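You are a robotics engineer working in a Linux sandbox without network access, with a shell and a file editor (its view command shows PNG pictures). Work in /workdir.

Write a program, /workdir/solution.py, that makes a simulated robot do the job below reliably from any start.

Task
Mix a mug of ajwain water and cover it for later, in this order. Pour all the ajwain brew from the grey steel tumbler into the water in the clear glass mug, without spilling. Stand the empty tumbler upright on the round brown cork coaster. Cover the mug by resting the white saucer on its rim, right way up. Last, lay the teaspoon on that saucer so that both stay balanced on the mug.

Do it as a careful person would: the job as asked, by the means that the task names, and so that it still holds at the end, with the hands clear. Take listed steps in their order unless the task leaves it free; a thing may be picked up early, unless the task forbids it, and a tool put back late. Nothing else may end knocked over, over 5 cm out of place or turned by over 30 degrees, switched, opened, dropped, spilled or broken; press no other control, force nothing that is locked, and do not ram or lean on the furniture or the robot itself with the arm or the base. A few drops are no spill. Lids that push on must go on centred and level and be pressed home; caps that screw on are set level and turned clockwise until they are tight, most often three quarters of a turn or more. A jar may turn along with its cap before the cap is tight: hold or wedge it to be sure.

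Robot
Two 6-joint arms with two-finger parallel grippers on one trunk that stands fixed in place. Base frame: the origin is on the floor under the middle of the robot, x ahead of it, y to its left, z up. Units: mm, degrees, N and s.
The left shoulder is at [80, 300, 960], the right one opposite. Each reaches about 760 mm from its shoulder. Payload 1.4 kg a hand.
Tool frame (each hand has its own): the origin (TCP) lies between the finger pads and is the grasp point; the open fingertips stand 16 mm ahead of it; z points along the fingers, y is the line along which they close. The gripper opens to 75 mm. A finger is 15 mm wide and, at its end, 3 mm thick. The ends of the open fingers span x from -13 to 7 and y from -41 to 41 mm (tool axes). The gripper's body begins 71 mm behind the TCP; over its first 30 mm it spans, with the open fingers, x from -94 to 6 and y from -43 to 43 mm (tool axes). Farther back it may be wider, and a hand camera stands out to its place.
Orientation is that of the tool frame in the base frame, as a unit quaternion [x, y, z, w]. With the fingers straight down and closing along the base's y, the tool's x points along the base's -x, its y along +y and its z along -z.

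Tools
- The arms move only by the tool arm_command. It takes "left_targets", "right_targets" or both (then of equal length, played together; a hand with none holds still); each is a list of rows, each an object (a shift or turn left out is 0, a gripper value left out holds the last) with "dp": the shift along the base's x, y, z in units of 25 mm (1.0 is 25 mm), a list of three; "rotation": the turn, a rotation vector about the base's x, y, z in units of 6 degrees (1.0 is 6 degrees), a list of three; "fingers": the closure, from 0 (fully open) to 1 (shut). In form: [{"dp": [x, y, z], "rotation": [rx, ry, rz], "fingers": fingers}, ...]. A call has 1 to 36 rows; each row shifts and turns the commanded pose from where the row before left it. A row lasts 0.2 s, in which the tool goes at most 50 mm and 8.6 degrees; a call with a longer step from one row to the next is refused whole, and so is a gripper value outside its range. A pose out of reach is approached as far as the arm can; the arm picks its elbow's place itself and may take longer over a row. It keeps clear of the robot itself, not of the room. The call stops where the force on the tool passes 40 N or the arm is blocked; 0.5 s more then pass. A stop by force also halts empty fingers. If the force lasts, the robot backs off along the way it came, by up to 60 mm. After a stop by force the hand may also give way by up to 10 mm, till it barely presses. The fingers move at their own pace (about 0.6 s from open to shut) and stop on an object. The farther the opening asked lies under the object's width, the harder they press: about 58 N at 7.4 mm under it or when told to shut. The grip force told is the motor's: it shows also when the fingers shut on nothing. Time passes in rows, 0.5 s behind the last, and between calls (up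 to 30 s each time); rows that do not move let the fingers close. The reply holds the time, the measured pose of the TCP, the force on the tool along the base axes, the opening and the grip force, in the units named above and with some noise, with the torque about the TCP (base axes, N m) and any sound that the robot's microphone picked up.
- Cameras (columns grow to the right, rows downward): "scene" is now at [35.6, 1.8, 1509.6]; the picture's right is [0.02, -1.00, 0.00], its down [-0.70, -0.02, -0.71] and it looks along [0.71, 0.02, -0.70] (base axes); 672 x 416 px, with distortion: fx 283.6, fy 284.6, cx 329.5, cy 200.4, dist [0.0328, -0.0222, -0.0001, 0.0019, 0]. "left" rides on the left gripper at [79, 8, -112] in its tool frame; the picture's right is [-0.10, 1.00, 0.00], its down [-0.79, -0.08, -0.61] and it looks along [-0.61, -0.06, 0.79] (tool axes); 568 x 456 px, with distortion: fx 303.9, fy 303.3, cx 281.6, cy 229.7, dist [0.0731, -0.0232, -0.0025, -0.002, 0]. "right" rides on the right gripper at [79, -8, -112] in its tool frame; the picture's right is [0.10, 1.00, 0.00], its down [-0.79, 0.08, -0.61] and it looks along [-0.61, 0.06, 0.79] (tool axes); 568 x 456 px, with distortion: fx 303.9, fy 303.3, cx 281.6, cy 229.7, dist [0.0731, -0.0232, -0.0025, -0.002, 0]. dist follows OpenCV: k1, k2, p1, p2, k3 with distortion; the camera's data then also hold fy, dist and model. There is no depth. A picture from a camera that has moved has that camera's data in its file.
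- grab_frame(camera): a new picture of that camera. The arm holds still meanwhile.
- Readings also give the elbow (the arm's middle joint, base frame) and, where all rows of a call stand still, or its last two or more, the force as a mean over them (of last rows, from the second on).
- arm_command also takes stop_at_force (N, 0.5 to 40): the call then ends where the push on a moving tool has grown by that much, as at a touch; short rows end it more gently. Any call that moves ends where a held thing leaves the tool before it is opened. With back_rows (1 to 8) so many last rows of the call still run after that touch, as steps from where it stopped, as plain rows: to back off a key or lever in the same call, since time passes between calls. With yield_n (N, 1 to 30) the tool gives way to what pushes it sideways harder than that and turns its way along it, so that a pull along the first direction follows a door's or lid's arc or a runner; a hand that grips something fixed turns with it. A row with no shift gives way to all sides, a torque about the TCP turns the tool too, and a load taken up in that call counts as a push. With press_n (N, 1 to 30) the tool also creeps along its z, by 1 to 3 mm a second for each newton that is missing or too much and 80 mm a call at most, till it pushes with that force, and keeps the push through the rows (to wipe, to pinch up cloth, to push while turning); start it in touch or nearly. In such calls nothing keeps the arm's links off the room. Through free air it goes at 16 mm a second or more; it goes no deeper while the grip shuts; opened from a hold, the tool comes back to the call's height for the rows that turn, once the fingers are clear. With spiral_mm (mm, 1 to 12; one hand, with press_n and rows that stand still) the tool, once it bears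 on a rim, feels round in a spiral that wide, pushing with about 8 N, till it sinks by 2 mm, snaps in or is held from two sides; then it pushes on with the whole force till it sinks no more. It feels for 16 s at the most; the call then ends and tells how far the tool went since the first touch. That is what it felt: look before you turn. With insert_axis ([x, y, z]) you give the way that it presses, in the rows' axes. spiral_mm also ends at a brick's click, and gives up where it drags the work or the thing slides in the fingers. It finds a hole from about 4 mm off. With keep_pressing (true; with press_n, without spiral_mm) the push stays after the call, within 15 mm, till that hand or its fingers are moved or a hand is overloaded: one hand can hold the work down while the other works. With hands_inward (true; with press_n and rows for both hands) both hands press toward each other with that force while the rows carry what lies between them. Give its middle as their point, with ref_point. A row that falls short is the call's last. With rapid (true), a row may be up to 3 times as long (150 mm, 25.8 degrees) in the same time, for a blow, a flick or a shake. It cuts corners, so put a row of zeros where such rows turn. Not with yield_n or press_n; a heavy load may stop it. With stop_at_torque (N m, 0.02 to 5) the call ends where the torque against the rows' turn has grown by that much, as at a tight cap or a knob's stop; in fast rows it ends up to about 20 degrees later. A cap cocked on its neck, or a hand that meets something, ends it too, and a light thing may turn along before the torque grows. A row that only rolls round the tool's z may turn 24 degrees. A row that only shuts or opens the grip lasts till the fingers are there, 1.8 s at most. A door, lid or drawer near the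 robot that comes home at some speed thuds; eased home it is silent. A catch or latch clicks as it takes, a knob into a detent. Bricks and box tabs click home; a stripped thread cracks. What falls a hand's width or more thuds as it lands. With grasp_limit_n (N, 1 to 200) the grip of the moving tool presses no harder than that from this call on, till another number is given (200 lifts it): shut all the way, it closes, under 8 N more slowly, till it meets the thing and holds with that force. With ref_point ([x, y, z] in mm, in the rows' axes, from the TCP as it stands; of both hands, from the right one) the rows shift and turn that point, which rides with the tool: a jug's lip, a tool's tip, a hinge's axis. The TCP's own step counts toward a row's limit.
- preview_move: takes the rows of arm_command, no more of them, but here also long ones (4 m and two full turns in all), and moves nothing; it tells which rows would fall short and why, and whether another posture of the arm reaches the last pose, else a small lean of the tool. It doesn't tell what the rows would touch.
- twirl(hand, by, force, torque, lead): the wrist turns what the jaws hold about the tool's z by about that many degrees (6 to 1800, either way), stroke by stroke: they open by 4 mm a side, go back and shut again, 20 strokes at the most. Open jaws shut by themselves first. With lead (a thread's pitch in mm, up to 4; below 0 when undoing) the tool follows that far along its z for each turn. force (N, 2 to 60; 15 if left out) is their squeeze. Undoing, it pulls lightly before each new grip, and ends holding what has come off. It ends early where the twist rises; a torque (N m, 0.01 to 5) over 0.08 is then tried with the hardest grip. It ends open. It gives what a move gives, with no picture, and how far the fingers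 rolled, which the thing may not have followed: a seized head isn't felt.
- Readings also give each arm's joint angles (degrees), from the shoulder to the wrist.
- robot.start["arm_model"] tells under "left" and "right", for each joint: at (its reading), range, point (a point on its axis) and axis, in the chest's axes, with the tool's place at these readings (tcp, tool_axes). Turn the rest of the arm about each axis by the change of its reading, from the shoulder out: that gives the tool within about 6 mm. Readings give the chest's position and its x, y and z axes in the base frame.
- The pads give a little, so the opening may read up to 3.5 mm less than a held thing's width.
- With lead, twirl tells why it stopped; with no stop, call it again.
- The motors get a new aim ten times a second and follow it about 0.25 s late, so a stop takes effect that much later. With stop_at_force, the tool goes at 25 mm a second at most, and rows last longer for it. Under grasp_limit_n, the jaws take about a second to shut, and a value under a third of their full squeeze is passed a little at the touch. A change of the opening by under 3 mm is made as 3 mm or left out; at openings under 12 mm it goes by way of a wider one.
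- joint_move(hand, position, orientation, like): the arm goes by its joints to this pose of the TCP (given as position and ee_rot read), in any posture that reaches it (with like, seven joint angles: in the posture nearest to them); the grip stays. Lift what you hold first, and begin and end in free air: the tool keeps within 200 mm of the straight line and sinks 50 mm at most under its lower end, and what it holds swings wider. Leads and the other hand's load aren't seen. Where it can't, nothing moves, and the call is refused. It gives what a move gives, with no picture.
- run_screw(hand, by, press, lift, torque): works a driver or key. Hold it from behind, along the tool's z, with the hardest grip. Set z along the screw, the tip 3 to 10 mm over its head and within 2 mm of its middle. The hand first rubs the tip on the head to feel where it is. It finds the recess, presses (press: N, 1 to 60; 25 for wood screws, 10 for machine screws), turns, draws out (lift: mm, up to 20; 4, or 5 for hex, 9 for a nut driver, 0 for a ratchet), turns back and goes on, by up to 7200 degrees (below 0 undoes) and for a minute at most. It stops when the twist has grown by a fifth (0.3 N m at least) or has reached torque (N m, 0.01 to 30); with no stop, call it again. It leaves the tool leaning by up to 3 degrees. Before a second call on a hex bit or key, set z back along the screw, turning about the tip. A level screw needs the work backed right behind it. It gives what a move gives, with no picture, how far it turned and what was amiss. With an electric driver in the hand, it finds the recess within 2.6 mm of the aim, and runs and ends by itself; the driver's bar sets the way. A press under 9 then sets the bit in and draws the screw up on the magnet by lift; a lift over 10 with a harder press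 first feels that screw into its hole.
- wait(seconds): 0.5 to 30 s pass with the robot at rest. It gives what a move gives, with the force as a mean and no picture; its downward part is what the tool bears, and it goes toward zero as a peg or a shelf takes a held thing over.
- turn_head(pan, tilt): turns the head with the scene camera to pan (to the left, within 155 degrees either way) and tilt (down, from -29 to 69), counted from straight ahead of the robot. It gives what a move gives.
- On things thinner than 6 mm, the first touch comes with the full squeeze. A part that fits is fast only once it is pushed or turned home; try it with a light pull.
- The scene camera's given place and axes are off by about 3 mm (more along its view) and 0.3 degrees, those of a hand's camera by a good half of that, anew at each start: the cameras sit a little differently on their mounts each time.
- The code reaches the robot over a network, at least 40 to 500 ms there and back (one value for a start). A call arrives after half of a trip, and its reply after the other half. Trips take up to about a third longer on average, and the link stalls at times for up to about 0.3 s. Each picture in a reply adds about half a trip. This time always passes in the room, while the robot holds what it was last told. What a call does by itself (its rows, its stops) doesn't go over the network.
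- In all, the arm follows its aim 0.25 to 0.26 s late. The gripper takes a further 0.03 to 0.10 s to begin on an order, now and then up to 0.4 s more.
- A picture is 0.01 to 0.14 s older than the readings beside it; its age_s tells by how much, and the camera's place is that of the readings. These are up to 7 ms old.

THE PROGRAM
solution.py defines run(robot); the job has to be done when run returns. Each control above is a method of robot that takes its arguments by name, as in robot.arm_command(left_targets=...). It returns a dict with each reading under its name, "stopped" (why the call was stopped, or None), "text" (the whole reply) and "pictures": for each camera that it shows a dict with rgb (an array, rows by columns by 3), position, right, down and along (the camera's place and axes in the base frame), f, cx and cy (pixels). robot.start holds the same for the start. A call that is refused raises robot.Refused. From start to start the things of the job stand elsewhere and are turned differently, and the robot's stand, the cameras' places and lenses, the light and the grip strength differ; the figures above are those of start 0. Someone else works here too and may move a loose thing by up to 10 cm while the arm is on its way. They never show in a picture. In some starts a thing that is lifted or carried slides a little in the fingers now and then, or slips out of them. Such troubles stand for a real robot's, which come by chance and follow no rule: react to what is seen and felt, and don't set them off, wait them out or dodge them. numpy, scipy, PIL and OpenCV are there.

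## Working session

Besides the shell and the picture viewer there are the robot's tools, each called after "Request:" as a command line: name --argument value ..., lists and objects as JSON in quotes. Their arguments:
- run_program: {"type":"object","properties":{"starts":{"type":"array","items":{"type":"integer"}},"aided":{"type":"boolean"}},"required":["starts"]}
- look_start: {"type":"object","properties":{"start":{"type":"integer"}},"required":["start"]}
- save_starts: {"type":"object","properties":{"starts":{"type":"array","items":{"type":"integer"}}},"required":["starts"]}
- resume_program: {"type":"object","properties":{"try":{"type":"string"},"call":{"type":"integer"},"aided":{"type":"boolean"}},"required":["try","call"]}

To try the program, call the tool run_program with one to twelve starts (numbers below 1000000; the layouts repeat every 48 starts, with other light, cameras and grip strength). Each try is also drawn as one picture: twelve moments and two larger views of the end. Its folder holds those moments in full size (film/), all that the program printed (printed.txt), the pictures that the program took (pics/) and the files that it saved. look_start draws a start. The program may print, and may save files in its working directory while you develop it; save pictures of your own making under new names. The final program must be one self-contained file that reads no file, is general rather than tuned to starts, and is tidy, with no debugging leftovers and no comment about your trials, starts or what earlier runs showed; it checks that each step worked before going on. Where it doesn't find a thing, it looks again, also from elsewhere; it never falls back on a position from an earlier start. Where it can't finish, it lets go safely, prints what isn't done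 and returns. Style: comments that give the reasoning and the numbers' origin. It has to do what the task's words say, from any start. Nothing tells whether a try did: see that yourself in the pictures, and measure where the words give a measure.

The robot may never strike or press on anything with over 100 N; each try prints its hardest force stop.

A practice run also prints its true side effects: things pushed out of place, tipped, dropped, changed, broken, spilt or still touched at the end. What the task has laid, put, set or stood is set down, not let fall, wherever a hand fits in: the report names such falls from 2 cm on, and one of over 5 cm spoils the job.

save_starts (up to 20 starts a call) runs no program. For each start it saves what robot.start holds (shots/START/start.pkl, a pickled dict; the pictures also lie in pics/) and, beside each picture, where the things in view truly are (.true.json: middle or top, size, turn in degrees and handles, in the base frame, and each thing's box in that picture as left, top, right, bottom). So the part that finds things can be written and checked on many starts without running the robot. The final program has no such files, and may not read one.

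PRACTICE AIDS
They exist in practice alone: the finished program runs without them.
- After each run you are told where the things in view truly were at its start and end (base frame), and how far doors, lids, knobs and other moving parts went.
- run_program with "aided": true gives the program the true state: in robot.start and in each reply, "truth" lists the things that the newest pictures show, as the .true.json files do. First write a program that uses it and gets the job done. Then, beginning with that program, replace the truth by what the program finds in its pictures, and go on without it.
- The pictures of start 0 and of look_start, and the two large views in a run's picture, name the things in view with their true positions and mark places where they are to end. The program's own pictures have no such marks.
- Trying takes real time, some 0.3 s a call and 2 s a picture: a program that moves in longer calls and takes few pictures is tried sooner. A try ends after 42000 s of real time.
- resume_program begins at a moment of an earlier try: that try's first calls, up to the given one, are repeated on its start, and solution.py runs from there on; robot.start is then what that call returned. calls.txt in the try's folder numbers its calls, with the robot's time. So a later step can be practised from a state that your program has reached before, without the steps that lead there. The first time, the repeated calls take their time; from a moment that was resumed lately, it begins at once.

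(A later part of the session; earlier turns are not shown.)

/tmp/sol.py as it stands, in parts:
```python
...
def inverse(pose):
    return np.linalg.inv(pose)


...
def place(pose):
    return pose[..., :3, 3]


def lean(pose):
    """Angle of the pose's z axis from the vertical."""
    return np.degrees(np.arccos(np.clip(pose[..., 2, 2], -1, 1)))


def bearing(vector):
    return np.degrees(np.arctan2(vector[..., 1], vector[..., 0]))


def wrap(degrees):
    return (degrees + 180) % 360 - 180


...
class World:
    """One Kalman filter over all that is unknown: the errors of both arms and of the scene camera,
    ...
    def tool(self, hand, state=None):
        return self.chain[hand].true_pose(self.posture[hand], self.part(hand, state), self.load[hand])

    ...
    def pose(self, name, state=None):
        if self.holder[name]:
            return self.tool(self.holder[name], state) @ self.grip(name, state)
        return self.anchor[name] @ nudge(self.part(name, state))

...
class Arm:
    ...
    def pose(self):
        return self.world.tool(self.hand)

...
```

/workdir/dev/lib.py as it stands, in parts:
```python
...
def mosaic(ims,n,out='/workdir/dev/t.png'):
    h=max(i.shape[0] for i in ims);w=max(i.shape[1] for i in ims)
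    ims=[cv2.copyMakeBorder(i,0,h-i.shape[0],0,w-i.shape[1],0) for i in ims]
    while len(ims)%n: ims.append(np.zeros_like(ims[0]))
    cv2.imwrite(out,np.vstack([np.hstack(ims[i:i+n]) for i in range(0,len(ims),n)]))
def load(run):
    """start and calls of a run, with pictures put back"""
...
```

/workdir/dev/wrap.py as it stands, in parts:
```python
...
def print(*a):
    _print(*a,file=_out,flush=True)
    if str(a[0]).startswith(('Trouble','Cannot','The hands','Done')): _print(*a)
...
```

Request:
run_program --starts '[11,108,111,112,113,116,117,119,122,123,124]' --aided true

```text
start 11: the program ran to its end; ended at 3203 s after 995 calls; force stops 0; side effects: teaspoon on the floor; teaspoon was dropped, not set down; teaspoon was let fall 95 cm into its place; picture: runs/023_start11/film.png
truly, at the start (base frame, mm): steel tumbler middle [628.0, 278.0, 957.0], turned -34.0 degrees; glass mug middle [612.0, 4.0, 955.0], turned 7.0 degrees; coaster middle [732.0, 142.0, 913.0], turned -121.0 degrees; saucer middle [590.0, -201.0, 920.0], turned 105.0 degrees; rim of the glass mug top [597.0, 2.0, 1000.0], turned 175.0 degrees; teaspoon middle [479.0, 53.0, 918.0], turned -49.0 degrees; right counter cupboard door middle [424.0, -259.0, 511.0], turned to 0.0 degrees (shut 0.0, open 108.0); kitchen scale tare button middle [678.0, 459.0, 929.0], slid to -0.0 (shut 0.0, open 2.0); left counter cupboard door middle [424.0, 139.0, 511.0], turned to 0.0 degrees (shut 0.0, open 108.0)
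truly, at the end (base frame, mm): steel tumbler middle [737.0, 142.0, 963.0], turned -51.0 degrees; glass mug middle [612.0, 4.0, 955.0], turned 7.0 degrees; coaster middle [732.0, 142.0, 913.0], turned -121.0 degrees; saucer middle [602.0, 3.0, 1009.0], turned 124.0 degrees; rim of the glass mug top [597.0, 2.0, 1000.0], turned 175.0 degrees; teaspoon middle [306.0, 122.0, 8.0], turned 55.0 degrees
truly, parts that move: right counter cupboard door turns from 0 (shut) to 108 (open) degrees: 0 at the start, 0 to 0 on the way, 0 at the end; kitchen scale tare button slides from 0 (shut) to 2 (open) mm: -0 at the start, -0 to -0 on the way, -0 at the end; left counter cupboard door turns from 0 (shut) to 108 (open) degrees: 0 at the start, 0 to 0 on the way, 0 at the end; grinder dial turns from 0 (shut) to 144 (open) degrees: 0 at the start, 0 to 0 on the way, 0 at the end; kettle switch turns from 0 (shut) to 14 (open) degrees: 0 at the start, 0 to 0 on the way, 0 at the end; kettle lid turns from 0 (shut) to 82 (open) degrees: -0 at the start, -0 to -0 on the way, -0 at the end; top drawer slides from 0 (shut) to 475 (open) mm: 0 at the start, 0 to 0 on the way, 0 at the end; narrow unit drawer slides from 0 (shut) to 475 (open) mm: 0 at the start, 0 to 0 on the way, 0 at the end
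Trouble: the teaspoon slipped out of the fingers.
Trouble: cannot find the teaspoon.
Trouble: could not get hold of the teaspoon.
Trouble: could not get hold of the teaspoon.
Trouble: could not get hold of the teaspoon.
Trouble: could not get hold of the teaspoon.
Trouble: could not get hold of the teaspoon.
Cannot go on: 7 attempts have failed. Not done, or not checked at the end: lay the teaspoon on the saucer; stand the tumbler on the coaster; cover the mug with the saucer

start 108: the program ran to its end; ended at 366 s after 188 calls; force stops 0; side effects: none; picture: runs/023_start108/film.png
truly, at the start (base frame, mm): steel tumbler middle [571.0, 237.0, 957.0], turned 32.0 degrees; glass mug middle [582.0, -33.0, 955.0], turned -89.0 degrees; coaster middle [634.0, 99.0, 913.0], turned -165.0 degrees; saucer middle [652.0, -299.0, 920.0], turned 77.0 degrees; rim of the glass mug top [582.0, -18.0, 1000.0], turned 79.0 degrees; teaspoon middle [388.0, -44.0, 918.0], turned -95.0 degrees; top drawer middle [572.0, 590.0, 779.0], slid to 0.0 (shut 0.0, open 475.0)
truly, at the end (base frame, mm): steel tumbler middle [638.0, 99.0, 963.0], turned -25.0 degrees; glass mug middle [582.0, -33.0, 955.0], turned -89.0 degrees; coaster middle [634.0, 99.0, 913.0], turned -165.0 degrees; saucer middle [582.0, -18.0, 1008.0], turned 106.0 degrees; rim of the glass mug top [582.0, -18.0, 1000.0], turned 79.0 degrees; teaspoon middle [590.0, -15.0, 1022.0], turned -153.0 degrees; kitchen scale tare button middle [628.0, 409.0, 929.0], slid to -0.0 (shut 0.0, open 2.0)
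truly, parts that move: top drawer slides from 0 (shut) to 475 (open) mm: 0 at the start, 0 to 0 on the way, 0 at the end; kitchen scale tare button slides from 0 (shut) to 2 (open) mm: -0 at the start, -0 to -0 on the way, -0 at the end; grinder dial turns from 0 (shut) to 144 (open) degrees: 0 at the start, 0 to 0 on the way, 0 at the end; kettle switch turns from 0 (shut) to 14 (open) degrees: 0 at the start, 0 to 0 on the way, 0 at the end; kettle lid turns from 0 (shut) to 82 (open) degrees: -0 at the start, -0 to -0 on the way, -0 at the end; narrow unit drawer slides from 0 (shut) to 475 (open) mm: 0 at the start, 0 to 0 on the way, 0 at the end; right counter cupboard door turns from 0 (shut) to 108 (open) degrees: 0 at the start, 0 to 0 on the way, 0 at the end; left counter cupboard door turns from 0 (shut) to 108 (open) degrees: 0 at the start, 0 to 0 on the way, 0 at the end
Done.

start 111: the program ran to its end; ended at 321 s after 177 calls; force stops 0; side effects: none; picture: runs/023_start111/film.png
truly, at the start (base frame, mm): steel tumbler middle [555.0, 153.0, 957.0], turned 107.0 degrees; glass mug middle [565.0, -17.0, 955.0], turned -19.0 degrees; coaster middle [676.0, 179.0, 913.0], turned 175.0 degrees; saucer middle [659.0, -164.0, 920.0], turned -85.0 degrees; rim of the glass mug top [551.0, -12.0, 1000.0], turned 149.0 degrees; teaspoon middle [441.0, -169.0, 918.0], turned 169.0 degrees; right counter cupboard door middle [424.0, -259.0, 511.0], turned to 0.0 degrees (shut 0.0, open 108.0); kitchen scale tare button middle [678.0, 459.0, 929.0], slid to -0.0 (shut 0.0, open 2.0); left counter cupboard door middle [424.0, 139.0, 511.0], turned to 0.0 degrees (shut 0.0, open 108.0)
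truly, at the end (base frame, mm): steel tumbler middle [680.0, 180.0, 963.0], turned 116.0 degrees; glass mug middle [565.0, -17.0, 955.0], turned -19.0 degrees; coaster middle [676.0, 179.0, 913.0], turned 175.0 degrees; saucer middle [551.0, -12.0, 1008.0], turned -89.0 degrees; rim of the glass mug top [551.0, -12.0, 1000.0], turned 149.0 degrees; teaspoon middle [546.0, -14.0, 1023.0], turned -150.0 degrees
truly, parts that move: right counter cupboard door turns from 0 (shut) to 108 (open) degrees: 0 at the start, 0 to 0 on the way, 0 at the end; kitchen scale tare button slides from 0 (shut) to 2 (open) mm: -0 at the start, -0 to -0 on the way, -0 at the end; left counter cupboard door turns from 0 (shut) to 108 (open) degrees: 0 at the start, 0 to 0 on the way, 0 at the end; grinder dial turns from 0 (shut) to 144 (open) degrees: 0 at the start, 0 to 0 on the way, 0 at the end; kettle switch turns from 0 (shut) to 14 (open) degrees: 0 at the start, 0 to 0 on the way, 0 at the end; kettle lid turns from 0 (shut) to 82 (open) degrees: -0 at the start, -0 to -0 on the way, -0 at the end
Done.

start 112: the program ran to its end; ended at 354 s after 180 calls; force stops 0; side effects: none; picture: runs/023_start112/film.png
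truly, at the start (base frame, mm): steel tumbler middle [539.0, 118.0, 957.0], turned 167.0 degrees; glass mug middle [526.0, -127.0, 955.0], turned -99.0 degrees; coaster middle [682.0, 97.0, 913.0], turned -140.0 degrees; saucer middle [609.0, -292.0, 920.0], turned 79.0 degrees; rim of the glass mug top [528.0, -112.0, 1000.0], turned 69.0 degrees; teaspoon middle [393.0, -98.0, 918.0], turned 83.0 degrees; kitchen scale tare button middle [628.0, 309.0, 929.0], slid to -0.0 (shut 0.0, open 2.0); top drawer middle [572.0, 490.0, 779.0], slid to 0.0 (shut 0.0, open 475.0); kitchen scale middle [710.0, 370.0, 919.0], turned -86.0 degrees
truly, at the end (base frame, mm): steel tumbler middle [687.0, 99.0, 963.0], turned 169.0 degrees; glass mug middle [526.0, -127.0, 955.0], turned -99.0 degrees; coaster middle [682.0, 97.0, 913.0], turned -140.0 degrees; saucer middle [528.0, -113.0, 1008.0], turned 98.0 degrees; rim of the glass mug top [528.0, -112.0, 1000.0], turned 69.0 degrees; teaspoon middle [521.0, -113.0, 1022.0], turned 11.0 degrees; top drawer middle [572.0, 490.0, 779.0], slid to 0.0 (shut 0.0, open 475.0)
truly, parts that move: kitchen scale tare button slides from 0 (shut) to 2 (open) mm: -0 at the start, -0 to -0 on the way, -0 at the end; top drawer slides from 0 (shut) to 475 (open) mm: 0 at the start, 0 to 0 on the way, 0 at the end; grinder dial turns from 0 (shut) to 144 (open) degrees: 0 at the start, 0 to 0 on the way, 0 at the end; kettle switch turns from 0 (shut) to 14 (open) degrees: 0 at the start, 0 to 0 on the way, 0 at the end; kettle lid turns from 0 (shut) to 82 (open) degrees: -0 at the start, -0 to -0 on the way, -0 at the end; timer dial turns from 0 (shut) to 355 (open) degrees: 0 at the start, 0 to 0 on the way, 0 at the end;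 second drawer slides from 0 (shut) to 475 (open) mm: 0 at the start, 0 to 0 on the way, 0 at the end; left counter cupboard door turns from 0 (shut) to 108 (open) degrees: 0 at the start, 0 to 0 on the way, 0 at the end
Done.

start 113: the program ran to its end; ended at 344 s after 173 calls; force stops 0; side effects: none; picture: runs/023_start113/film.png
truly, at the start (base frame, mm): steel tumbler middle [408.0, 132.0, 957.0], turned -158.0 degrees; glass mug middle [506.0, -51.0, 955.0], turned -83.0 degrees; coaster middle [616.0, 118.0, 913.0], turned 67.0 degrees; saucer middle [674.0, -176.0, 920.0], turned -136.0 degrees; rim of the glass mug top [504.0, -36.0, 1000.0], turned 85.0 degrees; teaspoon middle [398.0, -105.0, 918.0], turned -98.0 degrees; kitchen scale tare button middle [628.0, 409.0, 929.0], slid to -0.0 (shut 0.0, open 2.0)
truly, at the end (base frame, mm): steel tumbler middle [619.0, 117.0, 963.0], turned -154.0 degrees; glass mug middle [506.0, -51.0, 955.0], turned -83.0 degrees; coaster middle [616.0, 118.0, 913.0], turned 67.0 degrees; saucer middle [505.0, -36.0, 1008.0], turned -128.0 degrees; rim of the glass mug top [504.0, -36.0, 1000.0], turned 85.0 degrees; teaspoon middle [507.0, -34.0, 1022.0], turned -150.0 degrees; kitchen scale tare button middle [628.0, 409.0, 929.0], slid to -0.0 (shut 0.0, open 2.0)
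truly, parts that move: kitchen scale tare button slides from 0 (shut) to 2 (open) mm: -0 at the start, -0 to -0 on the way, -0 at the end; grinder dial turns from 0 (shut) to 144 (open) degrees: 0 at the start, 0 to 0 on the way, 0 at the end; top drawer slides from 0 (shut) to 475 (open) mm: 0 at the start, 0 to 0 on the way, 0 at the end; kettle switch turns from 0 (shut) to 14 (open) degrees: 0 at the start, 0 to 0 on the way, 0 at the end; kettle lid turns from 0 (shut) to 82 (open) degrees: -0 at the start, -0 to -0 on the way, -0 at the end; left counter cupboard door turns from 0 (shut) to 108 (open) degrees: 0 at the start, 0 to 0 on the way, 0 at the end
Done.

start 116: the program ran to its end; ended at 513 s after 218 calls; force stops 0; side effects: something was spilt; picture: runs/023_start116/film.png
truly, at the start (base frame, mm): steel tumbler middle [458.0, 147.0, 957.0], turned -59.0 degrees; glass mug middle [605.0, -111.0, 955.0], turned -87.0 degrees; coaster middle [628.0, 167.0, 913.0], turned 93.0 degrees; saucer middle [564.0, -374.0, 920.0], turned -82.0 degrees; rim of the glass mug top [604.0, -96.0, 1000.0], turned 81.0 degrees; teaspoon middle [470.0, -122.0, 918.0], turned -170.0 degrees; kitchen scale tare button middle [678.0, 359.0, 929.0], slid to -0.0 (shut 0.0, open 2.0); right counter cupboard door middle [424.0, -359.0, 511.0], turned to 0.0 degrees (shut 0.0, open 108.0); top drawer middle [622.0, 540.0, 779.0], slid to 0.0 (shut 0.0, open 475.0)
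truly, at the end (base frame, mm): steel tumbler middle [633.0, 166.0, 963.0], turned -76.0 degrees; glass mug middle [605.0, -111.0, 955.0], turned -87.0 degrees; coaster middle [628.0, 167.0, 913.0], turned 92.0 degrees; saucer middle [606.0, -96.0, 1008.0], turned -63.0 degrees; rim of the glass mug top [604.0, -96.0, 1000.0], turned 81.0 degrees; teaspoon middle [602.0, -97.0, 1023.0], turned -159.0 degrees
truly, parts that move: kitchen scale tare button slides from 0 (shut) to 2 (open) mm: -0 at the start, -0 to -0 on the way, -0 at the end; right counter cupboard door turns from 0 (shut) to 108 (open) degrees: 0 at the start, 0 to 0 on the way, 0 at the end; top drawer slides from 0 (shut) to 475 (open) mm: 0 at the start, 0 to 0 on the way, 0 at the end; grinder dial turns from 0 (shut) to 144 (open) degrees: 0 at the start, 0 to 0 on the way, 0 at the end; kettle switch turns from 0 (shut) to 14 (open) degrees: 0 at the start, 0 to 0 on the way, 0 at the end; kettle lid turns from 0 (shut) to 82 (open) degrees: -0 at the start, -0 to -0 on the way, -0 at the end; left counter cupboard door turns from 0 (shut) to 108 (open) degrees: 0 at the start, 0 to 0 on the way, 0 at the end
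Trouble: the tumbler does not sit well on the coaster.
Done.

start 117: the program ran to its end; ended at 371 s after 178 calls; force stops 0; side effects: none; picture: runs/023_start117/film.png
truly, at the start (base frame, mm): steel tumbler middle [514.0, 425.0, 957.0], turned -56.0 degrees; glass mug middle [598.0, 124.0, 955.0], turned -144.0 degrees; coaster middle [691.0, 276.0, 913.0], turned 21.0 degrees; saucer middle [627.0, -94.0, 920.0], turned -96.0 degrees; rim of the glass mug top [610.0, 133.0, 1000.0], turned 24.0 degrees; teaspoon middle [467.0, 104.0, 918.0], turned -75.0 degrees; narrow unit drawer middle [574.0, -510.0, 781.0], slid to 0.0 (shut 0.0, open 475.0); kitchen scale tare button middle [628.0, 609.0, 929.0], slid to -0.0 (shut 0.0, open 2.0)
truly, at the end (base frame, mm): steel tumbler middle [693.0, 276.0, 963.0], turned -80.0 degrees; glass mug middle [598.0, 124.0, 955.0], turned -144.0 degrees; coaster middle [691.0, 276.0, 913.0], turned 21.0 degrees; saucer middle [610.0, 133.0, 1008.0], turned -79.0 degrees; rim of the glass mug top [610.0, 133.0, 1000.0], turned 24.0 degrees; teaspoon middle [596.0, 137.0, 1021.0], turned -18.0 degrees; kitchen scale tare button middle [628.0, 609.0, 929.0], slid to -0.0 (shut 0.0, open 2.0); narrow unit drawer middle [574.0, -510.0, 781.0], slid to 0.0 (shut 0.0, open 475.0)
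truly, parts that move: narrow unit drawer slides from 0 (shut) to 475 (open) mm: 0 at the start, 0 to 0 on the way, 0 at the end; kitchen scale tare button slides from 0 (shut) to 2 (open) mm: -0 at the start, -0 to -0 on the way, -0 at the end; grinder dial turns from 0 (shut) to 144 (open) degrees: 0 at the start, 0 to 0 on the way, 0 at the end; kettle switch turns from 0 (shut) to 14 (open) degrees: 0 at the start, 0 to 0 on the way, 0 at the end; kettle lid turns from 0 (shut) to 82 (open) degrees: -0 at the start, -0 to -0 on the way, -0 at the end; induction plate heat dial turns from 210 (shut) to 0 (open) degrees: 210 at the start, 210 to 210 on the way, 210 at the end; top drawer slides from 0 (shut) to 475 (open) mm: 0 at the start, 0 to 0 on the way, 0 at the end
Done.

start 119: the program ran to its end; ended at 359 s after 172 calls; force stops 0; side effects: none; picture: runs/023_start119/film.png
truly, at the start (base frame, mm): steel tumbler middle [462.0, 114.0, 957.0], turned 114.0 degrees; glass mug middle [590.0, -143.0, 955.0], turned -31.0 degrees; coaster middle [664.0, 170.0, 913.0], turned 89.0 degrees; saucer middle [705.0, -301.0, 920.0], turned 95.0 degrees; rim of the glass mug top [577.0, -135.0, 1000.0], turned 137.0 degrees; teaspoon middle [466.0, -86.0, 918.0], turned 84.0 degrees; kitchen scale tare button middle [678.0, 359.0, 929.0], slid to -0.0 (shut 0.0, open 2.0); right counter cupboard door middle [424.0, -359.0, 511.0], turned to 0.0 degrees (shut 0.0, open 108.0); top drawer middle [622.0, 540.0, 779.0], slid to 0.0 (shut 0.0, open 475.0)
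truly, at the end (base frame, mm): steel tumbler middle [661.0, 171.0, 963.0], turned 114.0 degrees; glass mug middle [590.0, -143.0, 955.0], turned -31.0 degrees; coaster middle [664.0, 170.0, 913.0], turned 88.0 degrees; saucer middle [578.0, -135.0, 1008.0], turned 103.0 degrees; rim of the glass mug top [577.0, -135.0, 1000.0], turned 137.0 degrees; teaspoon middle [577.0, -146.0, 1023.0], turned 6.0 degrees
truly, parts that move: kitchen scale tare button slides from 0 (shut) to 2 (open) mm: -0 at the start, -0 to -0 on the way, -0 at the end; right counter cupboard door turns from 0 (shut) to 108 (open) degrees: 0 at the start, 0 to 0 on the way, 0 at the end; top drawer slides from 0 (shut) to 475 (open) mm: 0 at the start, 0 to 0 on the way, 0 at the end; grinder dial turns from 0 (shut) to 144 (open) degrees: 0 at the start, 0 to 0 on the way, 0 at the end; kettle switch turns from 0 (shut) to 14 (open) degrees: 0 at the start, 0 to 0 on the way, 0 at the end; left counter cupboard door turns from 0 (shut) to 108 (open) degrees: 0 at the start, 0 to 0 on the way, 0 at the end; kettle lid turns from 0 (shut) to 82 (open) degrees: -0 at the start, -0 to -0 on the way, -0 at the end
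Done.

start 122: the program ran to its end; ended at 323 s after 168 calls; force stops 0; side effects: none; picture: runs/023_start122/film.png
truly, at the start (base frame, mm): steel tumbler middle [458.0, 112.0, 957.0], turned 142.0 degrees; glass mug middle [624.0, -18.0, 955.0], turned -165.0 degrees; coaster middle [674.0, 171.0, 913.0], turned 143.0 degrees; saucer middle [626.0, -257.0, 920.0], turned -99.0 degrees; rim of the glass mug top [638.0, -14.0, 1000.0], turned 3.0 degrees; teaspoon middle [400.0, -116.0, 918.0], turned 102.0 degrees; kitchen scale tare button middle [628.0, 409.0, 929.0], slid to -0.0 (shut 0.0, open 2.0)
truly, at the end (base frame, mm): steel tumbler middle [679.0, 171.0, 963.0], turned 155.0 degrees; glass mug middle [624.0, -18.0, 955.0], turned -165.0 degrees; coaster middle [674.0, 171.0, 913.0], turned 143.0 degrees; saucer middle [639.0, -13.0, 1008.0], turned -79.0 degrees; rim of the glass mug top [638.0, -14.0, 1000.0], turned 3.0 degrees; teaspoon middle [633.0, -9.0, 1023.0], turned 152.0 degrees; kitchen scale tare button middle [628.0, 409.0, 929.0], slid to -0.0 (shut 0.0, open 2.0)
truly, parts that move: kitchen scale tare button slides from 0 (shut) to 2 (open) mm: -0 at the start, -0 to -0 on the way, -0 at the end; grinder dial turns from 0 (shut) to 144 (open) degrees: 0 at the start, 0 to 0 on the way, 0 at the end; kettle switch turns from 0 (shut) to 14 (open) degrees: 0 at the start, 0 to 0 on the way, 0 at the end; kettle lid turns from 0 (shut) to 82 (open) degrees: -0 at the start, -0 to -0 on the way, -0 at the end; left counter cupboard door turns from 0 (shut) to 108 (open) degrees: 0 at the start, 0 to 0 on the way, 0 at the end; narrow unit drawer slides from 0 (shut) to 475 (open) mm: 0 at the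 start, 0 to 0 on the way, 0 at the end; top drawer slides from 0 (shut) to 475 (open) mm: 0 at the start, 0 to 0 on the way, 0 at the end
Done.

start 123: the program ran to its end; ended at 332 s after 172 calls; force stops 0; side effects: none; picture: runs/023_start123/film.png
truly, at the start (base frame, mm): steel tumbler middle [520.0, 136.0, 957.0], turned -3.0 degrees; glass mug middle [588.0, -24.0, 955.0], turned 159.0 degrees; coaster middle [658.0, 184.0, 913.0], turned -36.0 degrees; saucer middle [620.0, -297.0, 920.0], turned 29.0 degrees; rim of the glass mug top [602.0, -29.0, 1000.0], turned -33.0 degrees; teaspoon middle [438.0, -67.0, 918.0], turned 47.0 degrees; kitchen scale tare button middle [628.0, 409.0, 929.0], slid to -0.0 (shut 0.0, open 2.0)
truly, at the end (base frame, mm): steel tumbler middle [661.0, 184.0, 963.0], turned 5.0 degrees; glass mug middle [588.0, -24.0, 955.0], turned 159.0 degrees; coaster middle [658.0, 184.0, 913.0], turned -36.0 degrees; saucer middle [603.0, -29.0, 1008.0], turned 56.0 degrees; rim of the glass mug top [602.0, -29.0, 1000.0], turned -33.0 degrees; teaspoon middle [584.0, -38.0, 1020.0], turned 26.0 degrees; kitchen scale tare button middle [628.0, 409.0, 929.0], slid to -0.0 (shut 0.0, open 2.0)
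truly, parts that move: kitchen scale tare button slides from 0 (shut) to 2 (open) mm: -0 at the start, -0 to -0 on the way, -0 at the end; grinder dial turns from 0 (shut) to 144 (open) degrees: 0 at the start, 0 to 0 on the way, 0 at the end; kettle switch turns from 0 (shut) to 14 (open) degrees: 0 at the start, 0 to 0 on the way, 0 at the end; kettle lid turns from 0 (shut) to 82 (open) degrees: -0 at the start, -0 to -0 on the way, -0 at the end; top drawer slides from 0 (shut) to 475 (open) mm: 0 at the start, 0 to 0 on the way, 0 at the end; narrow unit drawer slides from 0 (shut) to 475 (open) mm: 0 at the start, 0 to 0 on the way, 0 at the end; left counter cupboard door turns from 0 (shut) to 108 (open) degrees: 0 at the start, 0 to 0 on the way, 0 at the end
Done.

start 124: the program ran to its end; ended at 426 s after 220 calls; force stops 0; side effects: none; picture: runs/023_start124/film.png
truly, at the start (base frame, mm): steel tumbler middle [491.0, 282.0, 957.0], turned 1.0 degrees; glass mug middle [608.0, -33.0, 955.0], turned -29.0 degrees; coaster middle [745.0, 208.0, 913.0], turned -162.0 degrees; saucer middle [521.0, -232.0, 920.0], turned -114.0 degrees; rim of the glass mug top [595.0, -26.0, 1000.0], turned 139.0 degrees; teaspoon middle [492.0, 20.0, 918.0], turned -109.0 degrees; right counter cupboard door middle [424.0, -259.0, 511.0], turned to 0.0 degrees (shut 0.0, open 108.0); kitchen scale tare button middle [678.0, 459.0, 929.0], slid to -0.0 (shut 0.0, open 2.0); left counter cupboard door middle [424.0, 139.0, 511.0], turned to 0.0 degrees (shut 0.0, open 108.0)
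truly, at the end (base frame, mm): steel tumbler middle [749.0, 208.0, 963.0], turned -2.0 degrees; glass mug middle [608.0, -33.0, 955.0], turned -29.0 degrees; coaster middle [745.0, 208.0, 913.0], turned -162.0 degrees; saucer middle [596.0, -26.0, 1008.0], turned -99.0 degrees; rim of the glass mug top [595.0, -26.0, 1000.0], turned 139.0 degrees; teaspoon middle [577.0, -26.0, 1021.0], turned -38.0 degrees
truly, parts that move: right counter cupboard door turns from 0 (shut) to 108 (open) degrees: 0 at the start, 0 to 0 on the way, 0 at the end; kitchen scale tare button slides from 0 (shut) to 2 (open) mm: -0 at the start, -0 to -0 on the way, -0 at the end; left counter cupboard door turns from 0 (shut) to 108 (open) degrees: 0 at the start, 0 to 0 on the way, 0 at the end; grinder dial turns from 0 (shut) to 144 (open) degrees: 0 at the start, 0 to 0 on the way, 0 at the end; kettle switch turns from 0 (shut) to 14 (open) degrees: 0 at the start, 0 to 0 on the way, 0 at the end; kettle lid turns from 0 (shut) to 82 (open) degrees: -0 at the start, -0 to -0 on the way, -0 at the end; top drawer slides from 0 (shut) to 475 (open) mm: 0 at the start, 0 to 0 on the way, 0 at the end; second drawer slides from 0 (shut) to 475 (open) mm: 0 at the start, 0 to 0 on the way, 0 at the end
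Trouble: the teaspoon does not sit well on the saucer.
Done.
```

```bash
cd /workdir; sed -n '/PICK teaspoon/,$p' runs/023_start11/dev.txt | cut -c1-170 | head -42; echo; sed -n '/PICK tumbler/,/PICK saucer/p' runs/023_start116/dev.txt | cut -c1-170
```

```text
PICK teaspoon left 12
     #133 scene sau+ mug+ tea+
     #134 left  sau+ coa+ tum+0.68 mug+ tea+
     #136 scene sau+  find-tea?
     #137 left  sau+ mug+ tea+
 291 #140 line    l err [ 0.3  0.1  1.2  0.1 -0.2  0.2] w 30.0 | est [470.5  47.3 917. ] 0 yaw -47 | true [479  53 918] tilt 0 yaw -49.0
 291 #141 settle  l err [ 0.3  0.1  1.2  0.1 -0.2  0.2] w 30.0 | est [470.5  47.3 917. ] 0 yaw -47 | true [479  53 918] tilt 0 yaw -49.0
 292 #143 line    l err [ 0.3 -0.3  2.7 -0.3 -0.2  0.2] w 30.0 | est [470.5  47.3 917. ] 0 yaw -47 | true [479  53 918] tilt 0 yaw -49.0
 295 #145 jaws0   l  w 4.4 | est [470.5  47.3 917. ] 0 yaw -47 | true [480  53 918] tilt 11 yaw -50.0
 298 #147 line    l err [ 1.9 -0.6  0.7 -0.   0.   0. ] w 4.4 | est [473.1  46.1 947.6] 1 yaw -47 | true [481  53 947] tilt 11 yaw -49.0
fetch teaspoon 9.579609617802413 0 False
   [149] arm_command stopped=stopped in row 13 (left hand): the held thing left the tool; the commanded pose is now the measured one 
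Trouble: the teaspoon slipped out of the fingers.
 307 #152 line    l err [-0.6  1.4  1.9 -0.1  0.   0.1] w 30.0 | est [382.7  99.7 917. ] 0 yaw -47 | true [306 122   8] tilt 13 yaw 55.0
     #154 scene sau+ coa+ tum+ mug+ tea- find-tea? MOVED teaspoon [-173.   69. -910.]
     #156 scene sau+ coa+ tum+ mug+ tea- find-tea?
     #158 scene sau+ coa+ tum+ mug+ tea- find-tea?
     #160 scene sau+ coa+ tum+ mug+ tea- find-tea?
     #162 scene sau+ coa+ tum+0.72 mug+ tea- find-tea?
     #165 left  coa+ mug+ tea- find-tea?
     #167 left  sau+ coa+ mug+ tea- find-tea?
     #169 left  coa+ tum-  find-tea?
     #171 left  sau+ coa+ tum- mug+  find-tea?
     #173 left  sau+ mug+  find-tea?
     #175 left  coa+ tum-  find-tea?
     #178 right mug+  find-tea?
     #180 right sau+ mug+  find-tea?
     #182 right  find-tea?
     #184 right sau+ mug+  find-tea?
     #186 right sau+ coa+ tum- mug+ tea- find-tea?
     #188 right  find-tea?
Trouble: cannot find the teaspoon.
     #190 scene sau+ coa+ tum+ mug+ tea- find-tea?
     #192 scene sau+ coa+ tum+ mug+ tea- find-tea?
     #194 scene sau+ coa+ tum+ mug+ tea- find-tea?
     #196 scene sau+ coa+ tum+0.74 mug+ tea- find-tea?
     #198 scene sau+ coa+ tum+0.67 mug+ tea- find-tea=[-67.8 417.1]
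fetch teaspoon 10.54645377890862 10.224807609793626 False
PICK teaspoon left 15
     #202 scene sau+ coa+ tum+ mug+ tea- find-tea?
     #203 left  tea- find-tea?
     #206 right  find-tea?

PICK tumbler left 0
     #34 scene sau+ coa+ tum+ mug+ tea+
     #35 left  sau+ coa+ tum+ mug+ tea+0.60
     #37 scene sau+ coa+ tum+ mug+ tea+
     #38 left  sau+ coa+ tum+0.74 mug+0.67
 119 #41 line    l err [ 1.6 -1.3  0.6 -0.  -0.2  0.2] w 74.9 | est [452.3 146.8 956.5] 0 | true [458 147 957] tilt 0 yaw -59.0
 122 #43 settle  l err [-1.   0.  -1.5  0.1  0.2 -0.2] w 74.9 | est [452.3 146.8 956.5] 0 | true [458 147 957] tilt 0 yaw -59.0
 124 #45 jaws0   l  w 65.3 | est [452.3 146.8 956.5] 0 | true [458 147 957] tilt 1 yaw -58.0
 128 #47 line    l err [ 1.5 -0.3  3.9 -0.2 -0.3  0. ] w 65.3 | est [452.2 146.8 988.1] 0 | true [447 151 975] tilt 26 yaw -64.0
     #48 grip  tum w65.3 LOST d7 h32 p28 lean 0
fetch tumbler 42.890145966394286 0 False
     #50 grip  tum w65.3 [14.  0. -9. -0. 27.  0.] d18 h53 p1 lean 27
     #51 scene sau+ coa+ mug+
     #52 left  sau+ tum+ mug+0.67 d[-1.5 -0.  -8.8 -0.   3.4  0.3]
fetch tumbler 27.52240523501393 0 False
     #54 grip  tum w65.3 [ 0.  0. -0. -0.  0.  0.] d18 h54 p0 lean 0
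     #55 scene sau+ coa+ tum+ mug- find-mug?
     #56 left  tum+  find-mug? d[-1.2 -0.1 -8.9  0.   3.8  0.5]
     #58 right coa+ tum+ mug+
 166 #61 line    l err [-0.4 -0.1 -0.2  0.  -0.1 -0.1] w 65.3 | est [ 439.3 -102.4 1013.7] 0 | true [ 444 -103 1014] tilt 1 yaw -85.0
water nan nan
     #64 grip  tum w65.3 [-0. -0. -0.  0. -0. -0.] d18 h54 p1 lean 45
     #66 grip  tum w65.3 [ 1. -0.  1.  0. -0. -0.] d17 h55 p1 lean 60
     #68 grip  tum w65.0 [-0.  0.  0. -0.  0.  0.] d17 h55 p0 lean 83
     #70 grip  tum w65.0 [-0.  0. -0. -0.  0.  0.] d17 h55 p0 lean 106
     #76 grip  tum w65.0 [-0.  0.  0. -0.  0.  0.] d17 h55 p0 lean 0
water nan nan
fetch tumbler 62.4 0 False
fetch tumbler 62.4 0.0 False
     #79 grip  tum w65.0 [-0.  0.  0. -0.  0.  0.] d17 h55 p0 lean 12
     #80 scene sau+ coa+ mug+ tea+
     #81 left  tum+  find-coa? d[-0.5 -0.2 -7.7  0.1  3.9  0.4]
 259 #83 line    l err [ 1.1  0.2  0.5  0.2  0.1 -0. ] w 65.0 | est [ 583.5  177.5 1018.2] 12 | true [ 589  178 1017] tilt 11 yaw -53.0
SET tumbler [624.4 167.4 933. ] lean 12 pitch 12
 264 #85 line    l err [ 1.8 -0.   3.2 -0.2 -0.6 -0.2] w 65.0 | est [635.7 165.1 989.7] 11 | true [641 166 988] tilt 10 yaw -53.0
 266 #87 settle  l err [-0.8 -0.2 -2.8 -0.   0.5  0.2] w 65.0 | est [633.  165.  983.8] 12 | true [639 167 982] tilt 11 yaw -52.0
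 269 #89 line    l err [ 0.8  0.5  2.1 -0.  -0.1 -0.2] w 65.0 | est [634.7 165.7 978.6] 12 | true [640 166 977] tilt 11 yaw -53.0
 273 #92 jaws75  l  w 74.9 | est [625.3 167.9 962.1] 0 | true [628 169 963] tilt 0 yaw -59.0
 277 #94 line    l err [ -3.7   0.6 -12.6   0.4   1.9  -0.1] w 74.9 | est [625.3 167.9 962.1] 0 | true [592 176 969] tilt 2 yaw -59.0
     #96 scene sau+ coa- find-coa? tum- find-tum=[-45.7   4.5] mug+ tea+
Trouble: the tumbler does not sit well on the coaster.
     #97 scene sau+ tum+ mug+ tea+
fetch tumbler 10.64853945004201 0.0 False
PICK tumbler left 0
     #100 scene sau+ tum+ mug+ tea+
     #101 left  tum+ mug+
     #103 scene sau+ mug+ tea+  find-tum?
     #104 left  coa- tum+
 306 #106 line    l err [ 1.4 -0.3  1.5  0.  -0.2 -0. ] w 74.9 | est [579.8 172.3 962.1] 0 | true [585 173 963] tilt 0 yaw -77.0
 308 #108 settle  l err [ 1.4 -0.5  1.3 -0.  -0.5  0.1] w 74.9 | est [579.8 172.3 962.1] 0 | true [585 173 963] tilt 0 yaw -77.0
 311 #110 jaws0   l  w 64.5 | est [579.8 172.3 962.1] 0 | true [585 172 963] tilt 1 yaw -76.0
 315 #112 line    l err [ 1.4 -0.4  0.3  0.   0.1 -0. ] w 65.3 | est [581.1 171.9 990.7] 0 | true [587 172 993] tilt 1 yaw -76.0
     #113 grip  tum w65.3 [-3.  0. -3. -0.  0.  1.] d8 h28 p28 lean 1
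fetch tumbler -10.601984517521666 0 False
     #115 grip  tum w65.3 [-0. -0. -0.  0. -0.  0.] d8 h28 p28 lean 0
     #116 scene sau+ mug+ tea+  find-coa?
     #117 left  coa+ tum+ d[-3.5  0.3 -3.5 -0.5  0.1  0.7]
 322 #119 line    l err [-1.4  0.4 -1.4  0.1  0.2  0.1] w 65.3 | est [568.9 176.4 988.9] 0 | true [575 176 987] tilt 1 yaw -76.0
SET tumbler [623.5 167.3 915.8] lean 0 pitch 28
 326 #121 line    l err [ 0.7 -0.7  1.1  0.2  0.2 -0.2] w 65.3 | est [624.3 166.6 971.4] 0 | true [631 166 970] tilt 0 yaw -77.0
 326 #122 settle  l err [ 0.7 -0.7  1.1  0.2  0.2 -0.2] w 65.3 | est [624.3 166.6 971.4] 0 | true [631 166 970] tilt 0 yaw -77.0
 330 #124 line    l err [ 1.9  0.1  4.1 -0.3 -0.4 -0.2] w 65.3 | est [625.3 167.5 964.4] 1 | true [632 167 963] tilt 0 yaw -77.0
 334 #127 jaws75  l  w 74.9 | est [625.7 167.2 962.3] 0 | true [633 166 963] tilt 0 yaw -76.0
 339 #129 line    l err [-0.8  0.2 -4.2  0.2  0.6 -0.2] w 74.9 | est [625.7 167.2 962.3] 0 | true [633 166 963] tilt 0 yaw -76.0
     #131 scene sau+ coa+ tum+ mug+ tea+
     #132 scene sau+ coa+ tum+ mug+ tea+
fetch saucer 1.8353556212804434 0.3816025091282441 False
PICK saucer right 1
```

```bash
cd /workdir; sed -n '/PICK teaspoon/,$p' runs/023_start124/dev.txt | cut -c1-170 | grep -v "settle"
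```

```text
PICK teaspoon left 0
     #131 scene sau+ tea- find-tea?
     #132 left  sau+ mug+ tea+
     #134 scene sau+ mug+ tea+
     #135 left  mug+ tea+0.67
 304 #138 line    l err [-1.   0.3  1.6 -0.1 -0.3  0.2] w 30.3 | est [490.9  29.2 917. ] 0 yaw -108 | true [492  20 918] tilt 0 yaw -109.0
 305 #141 line    l err [ 0.   0.3  4.  -0.4 -0.2 -0. ] w 30.3 | est [490.9  29.2 917. ] 0 yaw -108 | true [492  20 918] tilt 0 yaw -109.0
 307 #143 jaws0   l  w 0.9 | est [490.9  29.2 917. ] 0 yaw -108 | true [518  12 918] tilt 4 yaw -92.0
 310 #145 line    l err [-0.7  1.2  0.2  0.2 -0.2  0.2] w 0.9 | est [519.6  26.4 951.4] 2 yaw -78 | true [518  12 918] tilt 0 yaw -92.0
fetch teaspoon 8.50018641004293 0 False
     #150 scene sau+ mug+
     #151 left  sau+
 322 #153 line    l err [ 0.2  0.4 -2.5  0.3  0.4  0.1] w 0.9 | est [ 571.3  -14.4 1042.9] 5 yaw -32 | true [518  12 918] tilt 0 yaw -92.0
SET teaspoon [ 583.5  -22.6 1016.9] lean 4 pitch 43
 325 #155 line    l err [ 0.3 -0.9  4.8 -0.3 -0.6  0. ] w 0.9 | est [ 584.3  -23.8 1037.3] 3 yaw -32 | true [518  12 918] tilt 0 yaw -92.0
 328 #159 line    l err [ 0.1 -0.6 -1.  -0.2  0.  -0.1] w 0.9 | est [ 584.   -23.5 1021. ] 4 yaw -32 | true [518  12 918] tilt 0 yaw -92.0
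 331 #162 jaws30  l  w 29.9 | est [ 583.6  -23.3 1016.3] 0 yaw -32 | true [518  12 918] tilt 0 yaw -92.0
 335 #164 line    l err [-1.1  1.3 -0.7  0.1  0.2  0.1] w 29.9 | est [ 583.6  -23.3 1016.3] 0 yaw -32 | true [518  12 918] tilt 0 yaw -92.0
     #167 scene sau+ coa+ tum+ mug+
dark 0.000
     #169 scene sau+ coa+ tum+ mug+  find-tea=[-67.6  33.5]
Trouble: the teaspoon does not sit well on the saucer.
     #170 scene sau+ coa+ tum+ mug+ tea+
dark 0.000
     #172 scene sau+ coa+ tum+ mug+ tea+
fetch teaspoon 78.0236251841639 9.466941984897293 False
PICK teaspoon left 0
     #175 scene sau+ mug+ tea+
     #176 left  sau+ mug+ tea+
     #178 scene sau+ mug+ tea+
     #179 left  mug+  find-tea?
 377 #183 line    l err [-0.8  1.4  0.8  0.3 -0.1  0.1] w 29.9 | est [514.3  10.8 917. ] 0 yaw -83 | true [518  12 918] tilt 0 yaw -92.0
 379 #186 line    l err [-0.8  0.5  3.1 -0.9 -0.1 -0.3] w 29.9 | est [514.3  10.8 917. ] 0 yaw -83 | true [518  12 918] tilt 0 yaw -92.0
 381 #188 jaws0   l  w 1.4 | est [514.3  10.8 917. ] 0 yaw -83 | true [538  12 921] tilt 86 yaw -72.0
 383 #190 line    l err [-3.1  2.  -3.5  0.5  0.9  0.2] w 1.2 | est [530.5  16.9 945.4] 1 yaw -63 | true [535  14 945] tilt 87 yaw -72.0
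fetch teaspoon 8.459640208660716 0 False
     #195 scene sau+ mug+
     #196 left  sau+ mug+
 397 #198 line    l err [ 1.6 -1.3 -0.2 -0.2 -0.3  0.1] w 1.2 | est [ 572.8  -16.2 1045.8] 4 yaw -32 | true [ 576  -19 1033] tilt 90 yaw -42.0
SET teaspoon [ 583.5  -22.5 1016.7] lean 4 pitch 43
 399 #200 line    l err [ 1.4 -0.1  7.6 -0.5 -1.2 -0.3] w 1.2 | est [ 585.4  -23.2 1040.5] 3 yaw -32 | true [ 589  -26 1032] tilt 89 yaw -42.0
 407 #207 line    l err [ 1.2 -0.6  4.9 -0.5 -0.9  0.1] w 1.2 | est [ 585.4  -23.5 1027.5] 3 yaw -32 | true [ 591  -25 1025] tilt 87 yaw -41.0
 410 #210 jaws30  l  w 30.3 | est [ 585.   -23.3 1016.2] 0 yaw -32 | true [ 577  -26 1021] tilt 14 yaw -38.0
 414 #212 line    l err [-0.8  0.4 -1.  -0.  -0.  -0. ] w 30.3 | est [ 585.   -23.3 1016.2] 0 yaw -32 | true [ 577  -26 1021] tilt 14 yaw -38.0
     #215 scene sau+ coa+ tum+ mug+
dark 0.240
     #217 scene sau+ coa+ tum+ mug+
     #218 scene sau+ coa+ tum+0.72 mug+
     #219 scene sau+ coa+ tum+ mug+
dark 0.238
Done.
```

```bash
cd /workdir/dev; cat c20.py | head -30; python c20.py 023_start116 023_start119 2>&1 | tail -14 | cut -c1-200; cat pic.py | head -20; python pic.py 023_start116 4 0.6 48 50 54 58 64 66 68 70 76 80 96 97
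```

```text
from lib import *
# relative error tumbler - mug while pouring, in the frame (x along the hand's heading), from the snapshots taken before the next picture
for run in sorted(glob.glob('/workdir/runs/01[4-9]*')+glob.glob('/workdir/runs/02*')):
    if len(sys.argv)>1 and not any(a in run for a in sys.argv[1:]): continue
    if not os.path.exists(run+'/snap.pkl'): continue
    sn=pickle.load(open(run+'/snap.pkl','rb')); s,log=pickle.load(open(run+'/log.pkl','rb')); w=World(s); ks=sorted(sn); o=''; mug=None
    for n,n2 in zip(ks,ks[1:]):
        T={t['name']:t for t in log[n-1][2].get('truth',[])}
        if TN['mug'] in T: mug=np.array(T[TN['mug']]['top'])
        w.__dict__.update(sn[n2][1]); w.posture=sn[n][1]['posture']; w.load=sn[n][1]['load']; h=w.holder.get('tumbler')
        if h and lean(w.pose('tumbler'))>55 and TN['tumbler'] in T:
            P=w.pose('tumbler'); R=turn('z',-bearing(w.tool(h)[:3,2]))[:3,:3]
            em=place(w.pose('mug'))+[0,0,90]-mug; e=place(P@shift(0,0,46.5))-np.array(T[TN['tumbler']]['centre'])-em
            lip=carry(P,arc(37,93,count=90)); lip=lip[lip[:,2].argmin()]-place(w.pose('mug'))-[0,0,90]
            o+=' | #%d %.0f/%d lip %s err %s'%(n,lean(P),T[TN['tumbler']]['tilt'],(R@lip).round().astype(int),(R@e).round().astype(int))
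    print(os.path.basename(run)[:3]+'_'+run.split('start')[-1],o[:230])
023_116  | #66 60/60 lip [  0 -18  53] err [1 1 1] | #68 83/83 lip [  1 -12  43] err [2 0 1] | #70 106/105 lip [  1 -12  43] err [2 1 1]
023_119  | #59 60/64 lip [  1 -16  30] err [-7 -1  4] | #61 86/86 lip [ 23 -10  23] err [0 0 2] | #64 106/106 lip [ -4 -12  26] err [1 1 1]
"""pic.py run ncols scale idx...: pictures by their number in the dev log"""
import sys,glob,pickle,os,subprocess
run=glob.glob('/workdir/runs/'+sys.argv[1]+'*')[0]; s,log=pickle.load(open(run+'/log.pkl','rb'))
files=sorted((f for f in glob.glob(run+'/pics/*.png') if not os.path.basename(f).startswith('000')),key=lambda f:int(os.path.basename(f).split('_')[0]))
m={i+1:files.pop(0) for i,(k,kw,r) in enumerate(log) if k=='grab_frame' and files}
import cv2,numpy as np
n,sc=int(sys.argv[2]),float(sys.argv[3]); ims=[]
for a in sys.argv[4:]:
    im=cv2.imread(m[int(a)]); im=(255*(im/255)**.75).astype(np.uint8)
    if not m[int(a)].endswith('scene.png'): im=im[::-1,::-1].copy()
    im=cv2.resize(im,None,fx=sc,fy=sc,interpolation=cv2.INTER_CUBIC if sc>1 else cv2.INTER_AREA); cv2.putText(im,'#'+a,(5,18),0,.55,(0,255,255),1); ims.append(im)
h=max(i.shape[0] for i in ims);w=max(i.shape[1] for i in ims)
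ims=[cv2.copyMakeBorder(i,0,h-i.shape[0],0,w-i.shape[1],0) for i in ims]
while len(ims)%n: ims.append(np.zeros_like(ims[0]))
cv2.imwrite('/workdir/dev/t.png',np.vstack([np.hstack(ims[i:i+n]) for i in range(0,len(ims),n)]))
```

View /workdir/dev/t.png

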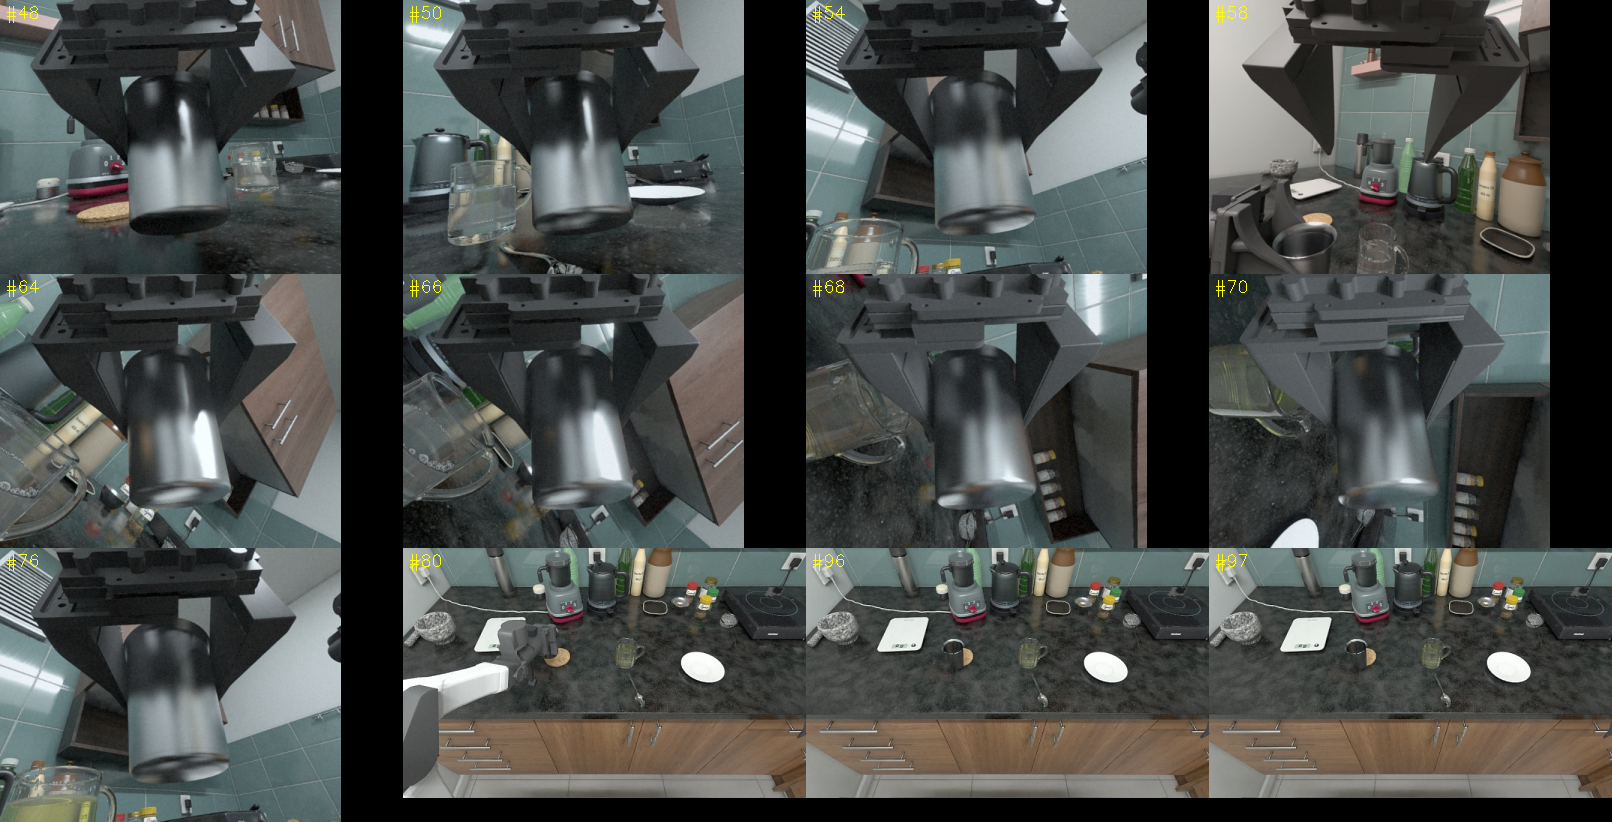

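```bash
cd /workdir/dev; python - <<'E'
from lib import *
s,log=load('023_start116')
g=lambda n: (255*(log[n-1][2]['pictures'][log[n-1][1]['camera']]['rgb'][...,::-1]/255)**.6).astype(np.uint8)
ims=[cv2.resize(g(n)[110:260,250:450],None,fx=2.6,fy=2.6,interpolation=cv2.INTER_CUBIC) for n in (34,96)]
ims+=[cv2.resize(g(n)[::-1,::-1][40:430,0:400].copy(),None,fx=1,fy=1) for n in (68,70)]
mosaic(ims,2)
sn=pickle.load(open('/workdir/runs/023_start116/snap.pkl','rb')); w=World(s)
for n in (64,66,68,70):
    w.__dict__.update(sn[n][1]); P=w.pose('tumbler'); T=w.tool('left'); down=inverse(P)[:3,:3]@[0,0,-1]; fing=inverse(P)[:3,:3]@T[:3,2]
    print(n,'spin',wrap(bearing(down)-bearing(fing)),lean(P),place(w.pose('mug')))
E
ls ../runs/023_start116/film | head -20
```

```text
64 spin 78.62270311940813 44.722336212594115 [598.75 -96.12 910.38]
66 spin 78.43250572946982 60.12972627513276 [598.75 -96.12 910.38]
68 spin 77.77815775467025 83.06525889551189 [598.86 -96.09 910.37]
70 spin 77.81423847422417 105.83988442134779 [598.86 -96.09 910.37]
00_0s.png
01_48s.png
02_91s.png
03_113s.png
04_189s.png
05_287s.png
06_356s.png
07_412s.png
08_450s.png
09_481s.png
10_511s.png
11_513s.png
```

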